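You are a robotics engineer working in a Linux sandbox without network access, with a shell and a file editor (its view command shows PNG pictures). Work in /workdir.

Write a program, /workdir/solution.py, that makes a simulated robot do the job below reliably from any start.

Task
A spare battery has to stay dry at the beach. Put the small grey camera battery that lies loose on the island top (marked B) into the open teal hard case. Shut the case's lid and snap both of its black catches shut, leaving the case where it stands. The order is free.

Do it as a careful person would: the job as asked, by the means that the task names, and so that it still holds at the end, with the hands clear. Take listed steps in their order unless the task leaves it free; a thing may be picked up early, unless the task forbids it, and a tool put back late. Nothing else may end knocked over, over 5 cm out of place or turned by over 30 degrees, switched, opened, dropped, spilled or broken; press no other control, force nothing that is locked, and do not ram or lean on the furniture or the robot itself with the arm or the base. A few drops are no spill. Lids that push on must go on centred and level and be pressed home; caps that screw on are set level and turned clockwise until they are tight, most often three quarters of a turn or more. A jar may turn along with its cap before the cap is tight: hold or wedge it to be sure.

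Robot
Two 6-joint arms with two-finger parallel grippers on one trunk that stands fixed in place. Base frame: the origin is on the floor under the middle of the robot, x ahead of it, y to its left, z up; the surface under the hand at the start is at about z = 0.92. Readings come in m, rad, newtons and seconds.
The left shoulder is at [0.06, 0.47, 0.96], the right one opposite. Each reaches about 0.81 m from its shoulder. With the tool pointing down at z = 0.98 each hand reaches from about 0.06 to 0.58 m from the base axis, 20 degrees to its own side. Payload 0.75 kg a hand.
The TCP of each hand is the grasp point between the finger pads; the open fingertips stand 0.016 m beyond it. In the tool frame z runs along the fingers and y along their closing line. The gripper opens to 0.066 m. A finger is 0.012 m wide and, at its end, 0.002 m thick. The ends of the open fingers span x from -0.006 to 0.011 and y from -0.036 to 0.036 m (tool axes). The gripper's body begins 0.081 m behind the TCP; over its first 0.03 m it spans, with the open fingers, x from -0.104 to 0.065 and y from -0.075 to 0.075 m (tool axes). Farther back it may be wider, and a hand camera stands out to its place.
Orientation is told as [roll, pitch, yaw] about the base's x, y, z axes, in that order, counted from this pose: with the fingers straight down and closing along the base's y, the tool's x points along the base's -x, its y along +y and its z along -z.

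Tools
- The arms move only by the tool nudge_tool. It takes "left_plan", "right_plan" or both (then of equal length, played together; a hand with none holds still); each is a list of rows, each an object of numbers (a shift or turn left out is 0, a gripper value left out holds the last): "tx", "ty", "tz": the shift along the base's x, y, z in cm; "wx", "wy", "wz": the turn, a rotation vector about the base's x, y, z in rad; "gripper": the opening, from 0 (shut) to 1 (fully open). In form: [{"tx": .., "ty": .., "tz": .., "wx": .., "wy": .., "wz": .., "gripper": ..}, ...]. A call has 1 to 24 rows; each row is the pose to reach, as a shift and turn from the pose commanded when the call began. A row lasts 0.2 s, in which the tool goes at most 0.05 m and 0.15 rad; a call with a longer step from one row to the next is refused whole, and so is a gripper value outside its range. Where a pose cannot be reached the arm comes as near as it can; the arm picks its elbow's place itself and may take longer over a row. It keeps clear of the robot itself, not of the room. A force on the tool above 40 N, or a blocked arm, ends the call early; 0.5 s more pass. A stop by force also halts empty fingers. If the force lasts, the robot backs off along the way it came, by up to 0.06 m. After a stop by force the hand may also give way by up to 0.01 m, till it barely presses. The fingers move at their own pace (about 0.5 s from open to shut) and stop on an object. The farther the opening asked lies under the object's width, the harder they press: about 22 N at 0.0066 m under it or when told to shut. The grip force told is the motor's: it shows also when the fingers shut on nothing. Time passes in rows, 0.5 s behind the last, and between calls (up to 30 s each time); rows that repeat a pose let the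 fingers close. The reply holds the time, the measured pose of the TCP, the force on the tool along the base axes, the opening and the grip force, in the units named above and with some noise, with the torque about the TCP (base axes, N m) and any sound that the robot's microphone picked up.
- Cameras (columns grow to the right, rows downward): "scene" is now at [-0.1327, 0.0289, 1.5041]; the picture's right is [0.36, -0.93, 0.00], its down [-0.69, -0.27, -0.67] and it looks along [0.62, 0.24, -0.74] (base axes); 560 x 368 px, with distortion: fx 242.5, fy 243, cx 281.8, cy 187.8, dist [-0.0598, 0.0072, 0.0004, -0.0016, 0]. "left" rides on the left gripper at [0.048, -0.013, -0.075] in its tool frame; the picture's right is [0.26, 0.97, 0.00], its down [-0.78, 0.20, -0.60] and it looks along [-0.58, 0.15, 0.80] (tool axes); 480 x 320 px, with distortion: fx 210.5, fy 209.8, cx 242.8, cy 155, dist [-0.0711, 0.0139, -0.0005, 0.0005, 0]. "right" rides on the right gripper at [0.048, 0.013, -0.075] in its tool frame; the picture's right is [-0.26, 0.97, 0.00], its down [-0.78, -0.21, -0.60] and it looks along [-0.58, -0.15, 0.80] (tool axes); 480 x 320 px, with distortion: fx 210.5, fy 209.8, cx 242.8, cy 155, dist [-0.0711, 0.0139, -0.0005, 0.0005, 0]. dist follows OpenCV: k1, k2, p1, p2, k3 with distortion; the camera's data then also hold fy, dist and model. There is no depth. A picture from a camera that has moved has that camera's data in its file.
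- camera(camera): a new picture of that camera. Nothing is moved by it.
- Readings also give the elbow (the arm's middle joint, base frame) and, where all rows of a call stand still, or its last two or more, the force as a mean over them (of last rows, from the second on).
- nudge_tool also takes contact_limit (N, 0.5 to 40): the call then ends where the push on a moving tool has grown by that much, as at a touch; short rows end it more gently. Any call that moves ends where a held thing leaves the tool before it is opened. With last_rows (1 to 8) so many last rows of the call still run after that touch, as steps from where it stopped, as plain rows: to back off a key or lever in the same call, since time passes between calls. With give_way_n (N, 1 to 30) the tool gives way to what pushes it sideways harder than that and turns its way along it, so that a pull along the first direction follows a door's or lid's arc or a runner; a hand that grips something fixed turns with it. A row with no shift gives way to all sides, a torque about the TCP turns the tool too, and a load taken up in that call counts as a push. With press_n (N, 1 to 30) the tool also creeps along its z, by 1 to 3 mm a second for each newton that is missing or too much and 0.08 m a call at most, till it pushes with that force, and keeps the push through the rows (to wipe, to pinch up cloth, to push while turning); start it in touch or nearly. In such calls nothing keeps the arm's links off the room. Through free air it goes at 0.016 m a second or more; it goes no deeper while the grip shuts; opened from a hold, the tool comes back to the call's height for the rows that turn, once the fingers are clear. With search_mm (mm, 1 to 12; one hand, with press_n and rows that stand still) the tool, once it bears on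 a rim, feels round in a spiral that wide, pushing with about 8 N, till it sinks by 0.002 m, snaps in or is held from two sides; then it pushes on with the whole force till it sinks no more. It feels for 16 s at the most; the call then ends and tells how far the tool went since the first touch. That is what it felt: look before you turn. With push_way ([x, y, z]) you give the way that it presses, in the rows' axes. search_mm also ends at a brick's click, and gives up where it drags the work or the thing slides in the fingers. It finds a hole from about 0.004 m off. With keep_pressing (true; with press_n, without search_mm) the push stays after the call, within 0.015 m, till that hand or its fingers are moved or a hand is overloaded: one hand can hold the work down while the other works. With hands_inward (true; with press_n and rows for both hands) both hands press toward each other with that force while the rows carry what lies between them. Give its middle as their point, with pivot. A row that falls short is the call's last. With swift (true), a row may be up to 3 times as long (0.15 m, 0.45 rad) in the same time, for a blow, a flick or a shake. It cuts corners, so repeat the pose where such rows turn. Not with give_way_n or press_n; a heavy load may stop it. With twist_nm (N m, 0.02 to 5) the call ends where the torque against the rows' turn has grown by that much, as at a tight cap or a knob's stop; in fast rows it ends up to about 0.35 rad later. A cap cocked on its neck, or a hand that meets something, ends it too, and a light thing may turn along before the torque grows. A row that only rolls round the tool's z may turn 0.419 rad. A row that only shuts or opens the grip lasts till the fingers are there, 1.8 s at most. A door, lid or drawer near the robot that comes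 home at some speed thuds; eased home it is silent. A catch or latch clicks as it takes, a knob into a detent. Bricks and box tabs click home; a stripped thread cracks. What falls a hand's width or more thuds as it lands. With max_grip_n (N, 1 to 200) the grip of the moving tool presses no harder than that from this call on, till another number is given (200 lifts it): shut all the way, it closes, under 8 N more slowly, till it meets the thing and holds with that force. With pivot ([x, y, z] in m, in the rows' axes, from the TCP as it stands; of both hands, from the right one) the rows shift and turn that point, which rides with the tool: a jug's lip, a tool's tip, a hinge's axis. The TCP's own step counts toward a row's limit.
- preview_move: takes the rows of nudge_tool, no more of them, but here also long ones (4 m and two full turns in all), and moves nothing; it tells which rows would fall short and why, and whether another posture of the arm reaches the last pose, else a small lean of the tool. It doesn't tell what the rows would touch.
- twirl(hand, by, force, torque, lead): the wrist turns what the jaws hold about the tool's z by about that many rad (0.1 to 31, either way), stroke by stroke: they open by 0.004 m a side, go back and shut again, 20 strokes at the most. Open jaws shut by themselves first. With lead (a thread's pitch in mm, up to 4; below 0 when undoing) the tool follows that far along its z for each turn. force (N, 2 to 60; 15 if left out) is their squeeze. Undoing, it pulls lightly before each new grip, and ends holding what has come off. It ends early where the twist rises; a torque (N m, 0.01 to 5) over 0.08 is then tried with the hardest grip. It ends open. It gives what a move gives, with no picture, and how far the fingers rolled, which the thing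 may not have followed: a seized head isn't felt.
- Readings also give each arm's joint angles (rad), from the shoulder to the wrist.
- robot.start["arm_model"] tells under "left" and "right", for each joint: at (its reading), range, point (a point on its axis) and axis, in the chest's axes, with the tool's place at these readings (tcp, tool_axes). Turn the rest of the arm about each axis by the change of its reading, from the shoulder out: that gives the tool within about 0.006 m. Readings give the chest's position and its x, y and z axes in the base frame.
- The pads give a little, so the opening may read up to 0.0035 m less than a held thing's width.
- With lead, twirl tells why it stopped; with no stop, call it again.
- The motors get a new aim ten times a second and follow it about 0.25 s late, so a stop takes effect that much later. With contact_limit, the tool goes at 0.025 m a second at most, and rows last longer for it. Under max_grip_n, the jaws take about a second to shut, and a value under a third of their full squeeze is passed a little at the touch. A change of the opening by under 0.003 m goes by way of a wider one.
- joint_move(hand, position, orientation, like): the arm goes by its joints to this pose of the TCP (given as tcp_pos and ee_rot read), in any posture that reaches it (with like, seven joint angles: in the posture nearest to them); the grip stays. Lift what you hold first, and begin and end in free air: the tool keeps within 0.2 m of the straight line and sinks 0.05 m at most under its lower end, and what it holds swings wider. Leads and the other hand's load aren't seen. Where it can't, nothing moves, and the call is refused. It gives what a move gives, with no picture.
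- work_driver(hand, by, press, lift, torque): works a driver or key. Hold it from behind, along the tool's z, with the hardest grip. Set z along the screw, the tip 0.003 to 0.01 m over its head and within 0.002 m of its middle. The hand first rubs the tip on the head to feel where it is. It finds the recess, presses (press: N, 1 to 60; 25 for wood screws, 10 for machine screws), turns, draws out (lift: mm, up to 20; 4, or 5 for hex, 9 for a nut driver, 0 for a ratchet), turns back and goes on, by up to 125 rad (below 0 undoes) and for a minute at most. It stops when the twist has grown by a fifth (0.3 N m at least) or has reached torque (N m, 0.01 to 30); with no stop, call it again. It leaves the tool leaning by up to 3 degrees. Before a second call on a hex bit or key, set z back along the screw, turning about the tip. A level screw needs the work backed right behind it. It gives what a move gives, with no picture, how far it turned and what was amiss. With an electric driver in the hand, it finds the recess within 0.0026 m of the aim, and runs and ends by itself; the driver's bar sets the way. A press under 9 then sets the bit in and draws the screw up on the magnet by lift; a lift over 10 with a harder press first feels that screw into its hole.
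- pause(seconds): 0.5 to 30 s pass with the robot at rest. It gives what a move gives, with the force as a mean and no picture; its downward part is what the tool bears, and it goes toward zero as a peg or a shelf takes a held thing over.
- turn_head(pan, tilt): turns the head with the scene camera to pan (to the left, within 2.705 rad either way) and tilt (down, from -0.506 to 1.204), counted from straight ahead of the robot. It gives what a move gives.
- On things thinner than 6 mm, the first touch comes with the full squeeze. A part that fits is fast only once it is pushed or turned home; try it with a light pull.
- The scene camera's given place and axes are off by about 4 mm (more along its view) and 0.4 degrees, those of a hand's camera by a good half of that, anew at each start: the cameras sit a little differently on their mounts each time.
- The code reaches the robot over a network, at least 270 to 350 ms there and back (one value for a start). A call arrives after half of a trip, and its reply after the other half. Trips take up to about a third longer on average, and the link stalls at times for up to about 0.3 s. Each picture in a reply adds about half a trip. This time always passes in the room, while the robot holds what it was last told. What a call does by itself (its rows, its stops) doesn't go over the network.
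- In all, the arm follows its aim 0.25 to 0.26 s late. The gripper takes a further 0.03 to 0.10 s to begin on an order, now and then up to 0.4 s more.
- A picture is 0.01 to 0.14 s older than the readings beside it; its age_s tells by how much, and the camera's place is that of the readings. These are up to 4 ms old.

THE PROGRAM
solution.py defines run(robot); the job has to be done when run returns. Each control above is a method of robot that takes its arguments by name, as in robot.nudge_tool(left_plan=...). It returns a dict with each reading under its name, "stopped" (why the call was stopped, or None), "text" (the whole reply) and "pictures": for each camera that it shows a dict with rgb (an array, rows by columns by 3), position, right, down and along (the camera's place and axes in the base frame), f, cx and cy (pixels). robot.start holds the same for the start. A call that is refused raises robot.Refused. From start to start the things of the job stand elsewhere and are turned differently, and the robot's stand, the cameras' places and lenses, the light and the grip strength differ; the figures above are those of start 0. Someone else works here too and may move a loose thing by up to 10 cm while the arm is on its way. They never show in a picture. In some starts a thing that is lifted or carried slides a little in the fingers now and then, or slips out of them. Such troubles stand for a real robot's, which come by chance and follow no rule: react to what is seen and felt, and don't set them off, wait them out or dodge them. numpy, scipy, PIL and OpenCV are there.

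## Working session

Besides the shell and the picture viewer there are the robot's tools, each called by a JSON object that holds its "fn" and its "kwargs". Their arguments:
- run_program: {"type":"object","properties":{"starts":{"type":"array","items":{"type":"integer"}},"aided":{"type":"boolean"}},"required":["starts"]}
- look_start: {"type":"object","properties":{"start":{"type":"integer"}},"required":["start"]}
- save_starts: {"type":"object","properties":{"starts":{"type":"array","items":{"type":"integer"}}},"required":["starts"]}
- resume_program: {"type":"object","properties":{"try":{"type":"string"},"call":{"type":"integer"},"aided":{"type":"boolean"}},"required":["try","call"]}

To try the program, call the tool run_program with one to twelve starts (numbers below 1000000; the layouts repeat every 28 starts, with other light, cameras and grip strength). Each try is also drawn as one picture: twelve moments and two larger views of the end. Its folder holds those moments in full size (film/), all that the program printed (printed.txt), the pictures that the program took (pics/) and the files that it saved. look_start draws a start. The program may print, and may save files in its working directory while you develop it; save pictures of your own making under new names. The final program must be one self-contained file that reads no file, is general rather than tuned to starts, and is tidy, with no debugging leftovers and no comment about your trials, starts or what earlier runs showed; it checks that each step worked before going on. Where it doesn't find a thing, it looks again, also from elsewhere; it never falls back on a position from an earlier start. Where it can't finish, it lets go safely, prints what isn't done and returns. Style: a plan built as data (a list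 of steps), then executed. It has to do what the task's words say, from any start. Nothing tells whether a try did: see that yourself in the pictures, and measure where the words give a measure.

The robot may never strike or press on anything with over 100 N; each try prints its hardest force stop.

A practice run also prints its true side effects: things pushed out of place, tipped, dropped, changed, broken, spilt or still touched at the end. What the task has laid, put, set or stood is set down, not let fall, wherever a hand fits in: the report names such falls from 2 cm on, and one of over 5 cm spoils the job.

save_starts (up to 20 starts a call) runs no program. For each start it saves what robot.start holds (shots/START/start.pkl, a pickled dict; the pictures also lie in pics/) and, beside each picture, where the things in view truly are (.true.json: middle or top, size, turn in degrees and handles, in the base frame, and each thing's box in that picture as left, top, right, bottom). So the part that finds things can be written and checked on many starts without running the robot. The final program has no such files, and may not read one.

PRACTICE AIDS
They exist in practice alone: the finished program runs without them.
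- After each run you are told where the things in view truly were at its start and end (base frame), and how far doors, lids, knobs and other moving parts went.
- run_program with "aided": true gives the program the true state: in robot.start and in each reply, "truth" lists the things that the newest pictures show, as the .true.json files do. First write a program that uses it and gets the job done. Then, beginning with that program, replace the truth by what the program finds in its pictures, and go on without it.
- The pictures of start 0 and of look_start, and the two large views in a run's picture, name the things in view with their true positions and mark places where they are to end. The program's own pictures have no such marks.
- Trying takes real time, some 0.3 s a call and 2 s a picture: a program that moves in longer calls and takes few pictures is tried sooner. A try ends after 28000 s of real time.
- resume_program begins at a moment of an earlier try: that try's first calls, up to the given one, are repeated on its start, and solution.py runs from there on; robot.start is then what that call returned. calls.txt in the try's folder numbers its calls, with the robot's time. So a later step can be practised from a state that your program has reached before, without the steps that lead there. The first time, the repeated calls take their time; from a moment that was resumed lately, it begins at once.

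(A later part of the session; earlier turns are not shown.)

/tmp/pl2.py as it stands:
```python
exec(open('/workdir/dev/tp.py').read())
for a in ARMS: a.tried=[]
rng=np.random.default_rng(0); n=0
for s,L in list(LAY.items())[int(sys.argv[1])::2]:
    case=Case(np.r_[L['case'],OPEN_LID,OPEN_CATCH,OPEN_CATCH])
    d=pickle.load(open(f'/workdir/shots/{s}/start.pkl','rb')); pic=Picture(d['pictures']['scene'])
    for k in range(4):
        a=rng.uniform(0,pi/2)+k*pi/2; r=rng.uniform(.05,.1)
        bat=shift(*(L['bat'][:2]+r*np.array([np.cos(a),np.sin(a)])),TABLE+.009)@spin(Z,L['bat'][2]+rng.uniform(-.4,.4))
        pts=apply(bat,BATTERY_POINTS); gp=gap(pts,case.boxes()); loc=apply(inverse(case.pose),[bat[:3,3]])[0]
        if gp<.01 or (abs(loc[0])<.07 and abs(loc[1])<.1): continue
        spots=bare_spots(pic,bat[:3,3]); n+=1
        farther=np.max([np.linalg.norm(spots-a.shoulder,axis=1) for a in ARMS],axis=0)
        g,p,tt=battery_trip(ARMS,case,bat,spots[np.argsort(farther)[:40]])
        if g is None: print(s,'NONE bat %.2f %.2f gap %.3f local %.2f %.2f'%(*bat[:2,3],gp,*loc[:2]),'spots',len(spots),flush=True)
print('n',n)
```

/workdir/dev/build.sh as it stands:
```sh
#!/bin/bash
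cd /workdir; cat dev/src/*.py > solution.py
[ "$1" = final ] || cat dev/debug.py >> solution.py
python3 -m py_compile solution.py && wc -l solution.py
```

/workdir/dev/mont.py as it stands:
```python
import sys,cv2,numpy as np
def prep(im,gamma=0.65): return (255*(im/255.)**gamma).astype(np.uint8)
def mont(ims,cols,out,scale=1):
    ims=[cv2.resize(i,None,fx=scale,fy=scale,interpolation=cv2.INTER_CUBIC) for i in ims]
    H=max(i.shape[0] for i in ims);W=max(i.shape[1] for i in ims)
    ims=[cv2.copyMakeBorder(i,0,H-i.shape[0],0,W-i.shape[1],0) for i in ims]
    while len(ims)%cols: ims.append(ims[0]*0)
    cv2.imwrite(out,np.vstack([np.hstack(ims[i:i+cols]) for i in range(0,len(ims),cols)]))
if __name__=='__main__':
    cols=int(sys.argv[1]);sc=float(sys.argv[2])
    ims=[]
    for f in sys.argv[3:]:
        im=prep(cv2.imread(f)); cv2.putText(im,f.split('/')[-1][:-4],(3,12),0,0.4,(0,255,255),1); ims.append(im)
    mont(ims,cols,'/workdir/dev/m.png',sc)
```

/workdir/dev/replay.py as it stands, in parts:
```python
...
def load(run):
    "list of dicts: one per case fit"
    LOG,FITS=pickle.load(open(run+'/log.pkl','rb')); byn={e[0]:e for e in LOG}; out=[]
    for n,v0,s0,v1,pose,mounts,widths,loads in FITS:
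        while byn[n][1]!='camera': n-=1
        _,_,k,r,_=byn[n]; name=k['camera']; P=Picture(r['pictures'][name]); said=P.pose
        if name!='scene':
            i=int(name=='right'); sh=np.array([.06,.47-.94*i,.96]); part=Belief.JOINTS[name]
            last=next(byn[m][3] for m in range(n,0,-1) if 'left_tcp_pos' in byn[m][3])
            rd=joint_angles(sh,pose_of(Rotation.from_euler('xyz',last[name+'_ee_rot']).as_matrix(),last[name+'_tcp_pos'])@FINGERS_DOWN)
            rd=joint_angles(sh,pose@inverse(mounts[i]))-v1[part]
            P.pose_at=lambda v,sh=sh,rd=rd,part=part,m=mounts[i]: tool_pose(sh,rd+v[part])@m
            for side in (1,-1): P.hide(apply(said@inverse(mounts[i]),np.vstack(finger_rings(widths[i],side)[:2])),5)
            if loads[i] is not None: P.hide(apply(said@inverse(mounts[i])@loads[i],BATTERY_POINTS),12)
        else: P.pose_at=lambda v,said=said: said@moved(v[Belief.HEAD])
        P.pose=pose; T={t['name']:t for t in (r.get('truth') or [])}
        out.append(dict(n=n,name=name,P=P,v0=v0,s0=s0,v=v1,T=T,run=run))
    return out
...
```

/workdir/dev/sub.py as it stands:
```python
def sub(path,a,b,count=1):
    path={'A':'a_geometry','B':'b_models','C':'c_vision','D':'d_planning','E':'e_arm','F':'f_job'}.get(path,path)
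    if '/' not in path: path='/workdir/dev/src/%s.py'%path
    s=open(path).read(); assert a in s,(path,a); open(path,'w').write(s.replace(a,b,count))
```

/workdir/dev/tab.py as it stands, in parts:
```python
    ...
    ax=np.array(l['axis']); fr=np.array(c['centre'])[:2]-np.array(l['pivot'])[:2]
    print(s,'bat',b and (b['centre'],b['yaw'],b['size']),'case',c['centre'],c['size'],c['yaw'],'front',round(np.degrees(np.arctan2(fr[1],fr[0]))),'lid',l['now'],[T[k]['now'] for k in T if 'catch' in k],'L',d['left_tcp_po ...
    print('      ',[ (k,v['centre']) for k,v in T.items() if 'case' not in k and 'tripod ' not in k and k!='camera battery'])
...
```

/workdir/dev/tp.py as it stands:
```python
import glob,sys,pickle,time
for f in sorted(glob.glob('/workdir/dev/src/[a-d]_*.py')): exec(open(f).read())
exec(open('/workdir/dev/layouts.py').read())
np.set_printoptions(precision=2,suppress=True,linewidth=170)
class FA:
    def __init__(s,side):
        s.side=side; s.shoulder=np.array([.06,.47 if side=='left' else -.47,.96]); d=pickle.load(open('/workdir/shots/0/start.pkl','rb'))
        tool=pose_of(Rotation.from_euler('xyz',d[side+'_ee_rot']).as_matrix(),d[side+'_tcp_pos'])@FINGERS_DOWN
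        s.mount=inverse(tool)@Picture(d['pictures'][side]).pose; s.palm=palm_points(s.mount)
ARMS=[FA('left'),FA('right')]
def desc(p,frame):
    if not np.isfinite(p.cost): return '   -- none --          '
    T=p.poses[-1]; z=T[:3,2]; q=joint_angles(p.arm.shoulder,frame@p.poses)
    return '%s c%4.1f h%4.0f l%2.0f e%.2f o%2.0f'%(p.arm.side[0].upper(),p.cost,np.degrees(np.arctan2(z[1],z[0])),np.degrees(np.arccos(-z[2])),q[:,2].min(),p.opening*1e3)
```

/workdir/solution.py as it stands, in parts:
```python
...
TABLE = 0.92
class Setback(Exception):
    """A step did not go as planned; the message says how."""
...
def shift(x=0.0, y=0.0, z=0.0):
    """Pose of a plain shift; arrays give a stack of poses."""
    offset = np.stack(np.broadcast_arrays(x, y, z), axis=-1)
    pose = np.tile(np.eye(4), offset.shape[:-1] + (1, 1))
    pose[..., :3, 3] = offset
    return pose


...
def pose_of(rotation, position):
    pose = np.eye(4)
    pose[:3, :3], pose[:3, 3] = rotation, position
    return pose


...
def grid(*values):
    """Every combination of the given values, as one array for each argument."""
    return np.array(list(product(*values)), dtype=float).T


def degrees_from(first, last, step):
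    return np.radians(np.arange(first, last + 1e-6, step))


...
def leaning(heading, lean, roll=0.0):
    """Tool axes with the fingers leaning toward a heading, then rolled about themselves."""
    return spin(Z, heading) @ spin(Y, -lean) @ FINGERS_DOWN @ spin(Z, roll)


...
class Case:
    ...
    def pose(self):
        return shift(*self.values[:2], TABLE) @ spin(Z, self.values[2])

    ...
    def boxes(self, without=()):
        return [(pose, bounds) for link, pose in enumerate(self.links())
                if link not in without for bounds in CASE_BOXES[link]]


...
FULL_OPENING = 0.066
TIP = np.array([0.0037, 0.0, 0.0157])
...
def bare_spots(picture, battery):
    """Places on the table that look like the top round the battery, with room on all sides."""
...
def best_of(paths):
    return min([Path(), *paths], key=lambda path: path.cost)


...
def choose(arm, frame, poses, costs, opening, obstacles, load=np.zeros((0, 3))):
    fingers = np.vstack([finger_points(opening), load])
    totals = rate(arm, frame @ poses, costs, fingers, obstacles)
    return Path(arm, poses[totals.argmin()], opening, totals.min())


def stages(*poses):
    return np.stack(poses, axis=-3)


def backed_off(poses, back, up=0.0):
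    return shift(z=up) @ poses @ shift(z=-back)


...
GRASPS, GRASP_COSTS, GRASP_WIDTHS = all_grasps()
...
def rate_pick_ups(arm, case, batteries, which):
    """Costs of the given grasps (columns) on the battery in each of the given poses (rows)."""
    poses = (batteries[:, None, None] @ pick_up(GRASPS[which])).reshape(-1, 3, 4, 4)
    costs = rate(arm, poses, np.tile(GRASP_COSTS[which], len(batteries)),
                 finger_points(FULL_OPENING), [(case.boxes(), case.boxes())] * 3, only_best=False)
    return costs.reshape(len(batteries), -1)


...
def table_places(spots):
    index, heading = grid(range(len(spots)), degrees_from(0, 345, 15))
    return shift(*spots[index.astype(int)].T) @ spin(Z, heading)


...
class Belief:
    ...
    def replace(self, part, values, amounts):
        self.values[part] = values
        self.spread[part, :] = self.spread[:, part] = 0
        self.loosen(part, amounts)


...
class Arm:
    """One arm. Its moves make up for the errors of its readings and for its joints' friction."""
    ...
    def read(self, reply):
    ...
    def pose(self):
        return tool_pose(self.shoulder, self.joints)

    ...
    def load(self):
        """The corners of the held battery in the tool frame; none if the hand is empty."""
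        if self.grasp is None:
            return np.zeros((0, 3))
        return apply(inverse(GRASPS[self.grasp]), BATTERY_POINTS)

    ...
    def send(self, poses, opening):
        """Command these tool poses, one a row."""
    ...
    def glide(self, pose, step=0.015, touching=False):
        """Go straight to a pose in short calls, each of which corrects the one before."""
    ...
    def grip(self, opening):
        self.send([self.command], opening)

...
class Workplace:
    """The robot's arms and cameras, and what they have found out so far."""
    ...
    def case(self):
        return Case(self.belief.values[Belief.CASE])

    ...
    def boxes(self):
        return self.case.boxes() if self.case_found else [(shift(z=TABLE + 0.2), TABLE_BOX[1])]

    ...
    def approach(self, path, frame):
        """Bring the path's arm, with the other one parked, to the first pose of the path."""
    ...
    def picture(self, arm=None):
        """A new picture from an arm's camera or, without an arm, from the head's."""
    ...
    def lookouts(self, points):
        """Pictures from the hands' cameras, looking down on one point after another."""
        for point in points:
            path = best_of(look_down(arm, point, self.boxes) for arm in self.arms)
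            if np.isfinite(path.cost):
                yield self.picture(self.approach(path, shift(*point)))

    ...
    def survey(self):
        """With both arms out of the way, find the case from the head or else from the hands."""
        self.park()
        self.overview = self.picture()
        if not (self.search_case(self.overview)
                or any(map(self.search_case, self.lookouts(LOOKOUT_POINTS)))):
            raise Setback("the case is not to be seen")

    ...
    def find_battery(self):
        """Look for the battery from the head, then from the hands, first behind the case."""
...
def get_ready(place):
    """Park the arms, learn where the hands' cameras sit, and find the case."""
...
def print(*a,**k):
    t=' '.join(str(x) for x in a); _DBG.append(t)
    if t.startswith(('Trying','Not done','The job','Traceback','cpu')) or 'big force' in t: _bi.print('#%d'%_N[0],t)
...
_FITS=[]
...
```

```bash
sleep 60; cat /tmp/o0 /tmp/o1 | cut -c1-150 | head -40; pgrep -f pl2.py
```

```text
21 NONE bat 0.64 0.01 gap 0.149 local -0.26 0.05 spots 391
21 NONE bat 0.53 0.01 gap 0.049 local -0.15 0.09 spots 360
n 53
5 NONE bat 0.64 0.03 gap 0.148 local -0.26 -0.07 spots 421
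5 NONE bat 0.67 -0.06 gap 0.228 local -0.33 -0.02 spots 480
7 NONE bat 0.64 0.10 gap 0.041 local -0.14 -0.08 spots 385
7 NONE bat 0.63 0.02 gap 0.098 local -0.21 -0.04 spots 406
n 48
```

```bash
cd /workdir && cat > dev/faults.py <<'E'

# ======================= dev only: faults of our own making, to exercise the recovery paths
_FAULTS=FAULTLIST
import json as _js
_F={}
def _which(robot):
    p=np.array(robot.start['right_tcp_pos']+robot.start['left_tcp_pos'])
    return min(_FAULTS,key=lambda f:np.abs(np.array(f[0])-p).sum())[1]
_run2=run
def run(robot):
    _F['k']=_which(robot); _bi.print('fault',_F['k']); _run2(robot)
def _drop(arm):
    arm.send([arm.command],arm.width+.012); arm.send([arm.command],0.); arm.grasp=None
_follow=Arm.follow
def _f_follow(s,postures,pace=.04,opening=None,touching=False):
    k=_F.get('k')
    if s.grasp is not None and pace==.025 and k and k[0] in ('slip','stop'):
        _F['k']=None; part=k[1]
        mid=postures[0]+part*(postures[1]-postures[0]) if part<=1 else postures[2]
        _follow(s,[postures[0],mid] if part<=1 else postures,pace,opening)
        if k[0]=='slip': _drop(s)
        raise Setback('FAULT %s at %s'%(k,s.pose[:3,3]*100))
    return _follow(s,postures,pace,opening,touching)
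Arm.follow=_f_follow
_tb0=take_battery
def take_battery(place,arm,grasp):
    k=_F.get('k')
    if k and k[0]=='moved':
        _F['k']=None; place.belief.values[6:9]+=k[1]
    return _tb0(place,arm,grasp)
E
cat > dev/mkfault.py <<'E'
import sys,pickle,subprocess
F=eval(sys.argv[1]); L=[]
for s,f in F.items():
    d=pickle.load(open(f'/workdir/shots/{s%28}/start.pkl','rb')); L.append((list(d['right_tcp_pos'])+list(d['left_tcp_pos']),f))
subprocess.run('/workdir/dev/build.sh')
open('/workdir/solution.py','a').write(open('/workdir/dev/faults.py').read().replace('FAULTLIST',repr(L)))
print([l[0] for l in L])
E
python3 dev/mkfault.py "{1:('slip',.5),9:('slip',2),10:('slip',.75),18:('stop',.6),27:('moved',[.03,-.07,.3]),3:('slip',.85)}"
```

```text
1547 solution.py
[[0.3002, -0.47, 1.1587, 0.3002, 0.4698, 1.1581], [0.236, -0.6755, 1.2106, 0.3007, 0.4701, 1.1584], [0.2753, -0.2227, 1.2183, 0.3, 0.4701, 1.158], [0.3005, -0.4699, 1.1584, 0.3004, 0.4704, 1.1577], [0.2853, -0.2104, 1.218, 0.3003, 0.4697, 1.1584], [0.3007, -0.4697, 1.1582, 0.3, 0.4703, 1.1578]]
```

{"fn": "run_program", "kwargs": {"starts": [1,9,10,18,27,3], "aided": true}}

```text
start 1: the program ran to its end; ended at 253 s after 142 calls; force stops 0; side effects: none; picture: runs/019_start1/film.png
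truly, at the start (base frame, m): camera battery middle [0.436, -0.179, 0.929], turned 140.0 degrees; hard case middle [0.346, 0.05, 0.945], turned -69.0 degrees; hard case lid middle [0.433, 0.084, 1.037], turned to 100.4 degrees (shut 0.0, open 120.0); left case catch middle [0.245, 0.069, 0.948], turned to 80.0 degrees (shut 0.0, open 80.0); right case catch middle [0.285, -0.033, 0.948], turned to 80.0 degrees (shut 0.0, open 80.0); wallet middle [0.528, 0.34, 0.929], turned -76.0 degrees; tripod leg middle [0.64, -0.457, 0.95], turned to -0.0 degrees (shut -60.0, open 60.0); tripod leg middle [0.672, -0.442, 0.996], turned to -0.0 degrees (shut -60.0, open 60.0); tripod leg middle [0.705, -0.426, 1.042], turned to -0.0 degrees (shut -60.0, open 60.0); tripod head middle [0.722, -0.434, 1.132], turned to 12.0 degrees (shut -45.0, open 45.0); flexible tripod middle [0.73, -0.422, 1.096], turned -90.0 degrees
truly, at the end (base frame, m): hard case middle [0.348, 0.051, 0.945], turned -69.0 degrees; hard case lid middle [0.352, 0.053, 0.977], turned to -0.0 degrees (shut 0.0, open 120.0); left case catch middle [0.263, 0.078, 0.969], turned to 0.0 degrees (shut 0.0, open 80.0); right case catch middle [0.302, -0.025, 0.969], turned to 0.0 degrees (shut 0.0, open 80.0); wallet middle [0.528, 0.34, 0.929], turned -76.0 degrees; tripod leg middle [0.64, -0.457, 0.95], turned to -0.0 degrees (shut -60.0, open 60.0)
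truly, parts that move: hard case lid turns from 0 (shut) to 120 (open) degrees: 100.4 at the start, -0 to 100.4 on the way, -0 at the end; left case catch turns from 0 (shut) to 80 (open) degrees: 80 at the start, 0 to 80 on the way, 0 at the end; right case catch turns from 0 (shut) to 80 (open) degrees: 80 at the start, 0 to 80 on the way, 0 at the end; tripod leg turns from -60 (shut) to 60 (open) degrees: -0 at the start, -0 to -0 on the way, -0 at the end; tripod leg turns from -60 (shut) to 60 (open) degrees: -0 at the start, -0 to -0 on the way, -0 at the end; tripod leg turns from -60 (shut) to 60 (open) degrees: -0 at the start, -0 to -0 on the way, -0 at the end; tripod head turns from -45 (shut) to 45 (open) degrees: 12 at the start, 12 to 12 on the way, 12 at the end; tripod leg turns from -60 (shut) to 60 (open) degrees: 0 at the start, 0 to 0 on the way, 0 at the end
fault ('slip', 0.5)
#23 Trying to put the battery into the case: FAULT ('slip', 0.5) at [ 36.2 -14.1 100.8].
#142 The job is done.
#142 cpu 17

start 9: the program ran to its end; ended at 225 s after 125 calls; force stops 0; side effects: battery was dropped, not set down; camera battery was let fall 5 cm into its place; picture: runs/019_start9/film.png
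truly, at the start (base frame, m): camera battery middle [0.621, -0.312, 0.929], turned 14.0 degrees; hard case middle [0.457, 0.016, 0.945], turned 4.0 degrees; hard case lid middle [0.451, 0.108, 1.037], turned to 100.4 degrees (shut 0.0, open 120.0); left case catch middle [0.409, -0.076, 0.948], turned to 80.0 degrees (shut 0.0, open 80.0); right case catch middle [0.519, -0.068, 0.948], turned to 80.0 degrees (shut 0.0, open 80.0)
truly, at the end (base frame, m): hard case middle [0.458, 0.014, 0.945], turned 4.0 degrees; hard case lid middle [0.458, 0.018, 0.977], turned to -0.0 degrees (shut 0.0, open 120.0); left case catch middle [0.408, -0.06, 0.969], turned to 0.0 degrees (shut 0.0, open 80.0); right case catch middle [0.518, -0.052, 0.969], turned to 0.1 degrees (shut 0.0, open 80.0)
truly, parts that move: hard case lid turns from 0 (shut) to 120 (open) degrees: 100.4 at the start, -0 to 100.4 on the way, -0 at the end; left case catch turns from 0 (shut) to 80 (open) degrees: 80 at the start, 0 to 80 on the way, 0 at the end; right case catch turns from 0 (shut) to 80 (open) degrees: 80 at the start, 0.1 to 80 on the way, 0.1 at the end; tripod leg turns from -60 (shut) to 60 (open) degrees: 0 at the start, 0 to 0 on the way, 0 at the end; tripod leg turns from -60 (shut) to 60 (open) degrees: -0 at the start, -0 to -0 on the way, -0 at the end; tripod leg turns from -60 (shut) to 60 (open) degrees: -0 at the start, -0 to -0 on the way, -0 at the end; island top drawer slides from 0 (shut) to 380 (open) mm: 0 at the start, 0 to 0 on the way, 0 at the end; tripod leg turns from -60 (shut) to 60 (open) degrees: -0 at the start, -0 to -0 on the way, -0 at the end
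fault ('slip', 2)
#25 Trying to put the battery into the case: FAULT ('slip', 2) at [ 43.3   1.5 101.7].
#125 The job is done.
#125 cpu 19

start 10: the program ran to its end; ended at 811 s after 344 calls; force stops 0; side effects: battery was dropped, not set down; camera battery was let fall 7 cm into its place; picture: runs/019_start10/film.png
truly, at the start (base frame, m): camera battery middle [0.518, -0.318, 0.929], turned 66.0 degrees; hard case middle [0.504, -0.08, 0.945], turned -63.0 degrees; hard case lid middle [0.586, -0.039, 1.037], turned to 100.4 degrees (shut 0.0, open 120.0); left case catch middle [0.4, -0.071, 0.948], turned to 80.0 degrees (shut 0.0, open 80.0); right case catch middle [0.45, -0.169, 0.948], turned to 80.0 degrees (shut 0.0, open 80.0); wallet middle [0.53, 0.19, 0.929], turned -76.0 degrees
truly, at the end (base frame, m): camera battery middle [0.411, -0.231, 0.938], turned -13.0 degrees; hard case middle [0.504, -0.08, 0.945], turned -63.0 degrees; hard case lid middle [0.586, -0.039, 1.037], turned to 100.4 degrees (shut 0.0, open 120.0); left case catch middle [0.4, -0.071, 0.948], turned to 80.0 degrees (shut 0.0, open 80.0); right case catch middle [0.45, -0.169, 0.948], turned to 80.0 degrees (shut 0.0, open 80.0)
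truly, parts that move: hard case lid turns from 0 (shut) to 120 (open) degrees: 100.4 at the start, 100.4 to 100.4 on the way, 100.4 at the end; left case catch turns from 0 (shut) to 80 (open) degrees: 80 at the start, 80 to 80 on the way, 80 at the end; right case catch turns from 0 (shut) to 80 (open) degrees: 80 at the start, 80 to 80 on the way, 80 at the end; tripod leg turns from -60 (shut) to 60 (open) degrees: 0 at the start, 0 to 0 on the way, 0 at the end; tripod leg turns from -60 (shut) to 60 (open) degrees: -0 at the start, -0 to -0 on the way, -0 at the end; tripod leg turns from -60 (shut) to 60 (open) degrees: -0 at the start, -0 to -0 on the way, -0 at the end; tripod leg turns from -60 (shut) to 60 (open) degrees: -0 at the start, -0 to -0 on the way, -0 at the end; tripod leg turns from -60 (shut) to 60 (open) degrees: -0 at the start, -0 to -0 on the way, -0 at the end
fault ('slip', 0.75)
#24 Trying to put the battery into the case: FAULT ('slip', 0.75) at [ 42.2 -20.9 102. ].
#59 Trying to put the battery into the case: the battery is not to be seen.
#94 Trying to put the battery into the case: the battery is not to be seen.
#95 Trying to draw back: the left arm does not reach that far.
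#96 Trying to draw back: the left arm does not reach that far.
#97 Trying to draw back: the left arm does not reach that far.
#129 Trying to put the battery into the case: the battery is not to be seen.
#130 Trying to draw back: the left arm does not reach that far.
#131 Trying to draw back: the left arm does not reach that far.
#132 Trying to draw back: the left arm does not reach that far.
#164 Trying to put the battery into the case: the battery is not to be seen.
#199 Trying to put the battery into the case: the battery is not to be seen.
#234 Trying to put the battery into the case: the battery is not to be seen.
#235 Trying to draw back: the left arm does not reach that far.
#236 Trying to draw back: the left arm does not reach that far.
#237 Trying to draw back: the left arm does not reach that far.
#269 Trying to put the battery into the case: the battery is not to be seen.
#270 Trying to draw back: the left arm does not reach that far.
#271 Trying to draw back: the left arm does not reach that far.
#272 Trying to draw back: the left arm does not reach that far.
#304 Trying to put the battery into the case: the battery is not to be seen.
#339 Trying to put the battery into the case: the battery is not to be seen.
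#344 Not done: put the battery into the case; shut the lid; raise one catch; snap one catch shut; raise the other catch; snap the other catch shut
#344 cpu 204

start 18: the program ran to its end; ended at 266 s after 152 calls; force stops 0; side effects: none; picture: runs/019_start18/film.png
truly, at the start (base frame, m): camera battery middle [0.483, -0.208, 0.929], turned -140.0 degrees; hard case middle [0.413, 0.065, 0.945], turned -69.0 degrees; hard case lid middle [0.5, 0.099, 1.037], turned to 100.4 degrees (shut 0.0, open 120.0); left case catch middle [0.312, 0.084, 0.948], turned to 80.0 degrees (shut 0.0, open 80.0); right case catch middle [0.352, -0.018, 0.948], turned to 80.0 degrees (shut 0.0, open 80.0); wallet middle [0.6, 0.4, 0.929], turned -76.0 degrees; tripod leg middle [0.64, -0.357, 0.95], turned to -0.0 degrees (shut -60.0, open 60.0); tripod leg middle [0.672, -0.342, 0.996], turned to -0.0 degrees (shut -60.0, open 60.0); tripod head middle [0.722, -0.334, 1.132], turned to 12.0 degrees (shut -45.0, open 45.0); tripod leg middle [0.705, -0.326, 1.042], turned to -0.0 degrees (shut -60.0, open 60.0)
truly, at the end (base frame, m): hard case middle [0.413, 0.064, 0.945], turned -69.0 degrees; hard case lid middle [0.416, 0.066, 0.977], turned to -0.0 degrees (shut 0.0, open 120.0); left case catch middle [0.328, 0.09, 0.969], turned to 0.1 degrees (shut 0.0, open 80.0); right case catch middle [0.368, -0.012, 0.969], turned to 0.0 degrees (shut 0.0, open 80.0); wallet middle [0.6, 0.4, 0.929], turned -76.0 degrees
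truly, parts that move: hard case lid turns from 0 (shut) to 120 (open) degrees: 100.4 at the start, -0 to 100.4 on the way, -0 at the end; left case catch turns from 0 (shut) to 80 (open) degrees: 80 at the start, 0.1 to 80 on the way, 0.1 at the end; right case catch turns from 0 (shut) to 80 (open) degrees: 80 at the start, 0 to 80 on the way, 0 at the end; tripod leg turns from -60 (shut) to 60 (open) degrees: -0 at the start, -0 to -0 on the way, -0 at the end; tripod leg turns from -60 (shut) to 60 (open) degrees: -0 at the start, -0 to -0 on the way, -0 at the end; tripod head turns from -45 (shut) to 45 (open) degrees: 12 at the start, 12 to 12 on the way, 12 at the end; tripod leg turns from -60 (shut) to 60 (open) degrees: -0 at the start, -0 to -0 on the way, -0 at the end; tripod leg turns from -60 (shut) to 60 (open) degrees: 0 at the start, 0 to 0 on the way, 0 at the end
fault ('stop', 0.6)
#21 Trying to put the battery into the case: FAULT ('stop', 0.6) at [ 39.9 -13.4 100.1].
#152 The job is done.
#152 cpu 20

start 27: the program ran to its end; ended at 267 s after 155 calls; force stops 0; side effects: none; picture: runs/019_start27/film.png
truly, at the start (base frame, m): camera battery middle [0.53, -0.23, 0.929], turned 125.0 degrees; hard case middle [0.476, -0.036, 0.945], turned -14.0 degrees; hard case lid middle [0.498, 0.054, 1.037], turned to 100.4 degrees (shut 0.0, open 120.0); left case catch middle [0.402, -0.108, 0.948], turned to 80.0 degrees (shut 0.0, open 80.0); right case catch middle [0.509, -0.134, 0.948], turned to 80.0 degrees (shut 0.0, open 80.0); wallet middle [0.6, 0.368, 0.929], turned -76.0 degrees
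truly, at the end (base frame, m): hard case middle [0.48, -0.034, 0.945], turned -13.0 degrees; hard case lid middle [0.481, -0.03, 0.977], turned to -0.0 degrees (shut 0.0, open 120.0); left case catch middle [0.411, -0.09, 0.969], turned to 0.0 degrees (shut 0.0, open 80.0); right case catch middle [0.518, -0.114, 0.969], turned to 0.1 degrees (shut 0.0, open 80.0); wallet middle [0.6, 0.368, 0.929], turned -76.0 degrees
truly, parts that move: hard case lid turns from 0 (shut) to 120 (open) degrees: 100.4 at the start, -0 to 101.2 on the way, -0 at the end; left case catch turns from 0 (shut) to 80 (open) degrees: 80 at the start, 0 to 80 on the way, 0 at the end; right case catch turns from 0 (shut) to 80 (open) degrees: 80 at the start, 0.1 to 80 on the way, 0.1 at the end; tripod leg turns from -60 (shut) to 60 (open) degrees: -0 at the start, -0 to -0 on the way, -0 at the end; tripod leg turns from -60 (shut) to 60 (open) degrees: -0 at the start, -0 to -0 on the way, -0 at the end; tripod leg turns from -60 (shut) to 60 (open) degrees: -0 at the start, -0 to -0 on the way, -0 at the end; tripod head turns from -45 (shut) to 45 (open) degrees: 12 at the start, 12 to 12 on the way, 12 at the end; tripod leg turns from -60 (shut) to 60 (open) degrees: -0 at the start, -0 to -0 on the way, -0 at the end
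fault ('moved', [0.03, -0.07, 0.3])
#12 Trying to put the battery into the case: the battery has been moved.
#34    #34 big force right [25.3, 24.0, 6.9]
#39    #39 big force right [24.3, 23.1, 4.5]
#155 The job is done.
#155 cpu 16

start 3: the program ran to its end; ended at 250 s after 126 calls; force stops 0; side effects: battery was dropped, not set down; camera battery was let fall 11 cm into its place; picture: runs/019_start3/film.png
truly, at the start (base frame, m): camera battery middle [0.433, -0.231, 0.929], turned -12.0 degrees; hard case middle [0.398, -0.041, 0.945], turned 106.0 degrees; hard case lid middle [0.309, -0.066, 1.037], turned to 100.4 degrees (shut 0.0, open 120.0); left case catch middle [0.497, -0.069, 0.948], turned to 80.0 degrees (shut 0.0, open 80.0); right case catch middle [0.467, 0.036, 0.948], turned to 80.0 degrees (shut 0.0, open 80.0); wallet middle [0.554, 0.19, 0.929], turned -76.0 degrees
truly, at the end (base frame, m): hard case middle [0.4, -0.04, 0.945], turned 106.0 degrees; hard case lid middle [0.396, -0.041, 0.977], turned to -0.0 degrees (shut 0.0, open 120.0); left case catch middle [0.482, -0.073, 0.969], turned to 0.0 degrees (shut 0.0, open 80.0); right case catch middle [0.452, 0.033, 0.969], turned to 0.0 degrees (shut 0.0, open 80.0)
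truly, parts that move: hard case lid turns from 0 (shut) to 120 (open) degrees: 100.4 at the start, -0 to 100.4 on the way, -0 at the end; left case catch turns from 0 (shut) to 80 (open) degrees: 80 at the start, 0 to 80 on the way, 0 at the end; right case catch turns from 0 (shut) to 80 (open) degrees: 80 at the start, 0 to 80 on the way, 0 at the end; island top drawer slides from 0 (shut) to 380 (open) mm: 0 at the start, 0 to 0 on the way, 0 at the end; tripod leg turns from -60 (shut) to 60 (open) degrees: 0 at the start, 0 to 0 on the way, 0 at the end; tripod leg turns from -60 (shut) to 60 (open) degrees: -0 at the start, -0 to -0 on the way, -0 at the end; short lens zoom ring turns from 0 (shut) to 80 (open) degrees: 0 at the start, 0 to 0 on the way, 0 at the end; tripod leg turns from -60 (shut) to 60 (open) degrees: 0 at the start, 0 to 0 on the way, 0 at the end
fault ('slip', 0.85)
#20    #20 big force right [-19.4, -23.1, -14.2]
#22 Trying to put the battery into the case: FAULT ('slip', 0.85) at [ 41.6  -9.5 105.3].
#23 Trying to draw back: the right arm does not reach that far.
#24 Trying to draw back: the right arm does not reach that far.
#25 Trying to draw back: the right arm does not reach that far.
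#27 Trying to put the battery into the case: the battery is not where it was.
#126 The job is done.
#126 cpu 29
```

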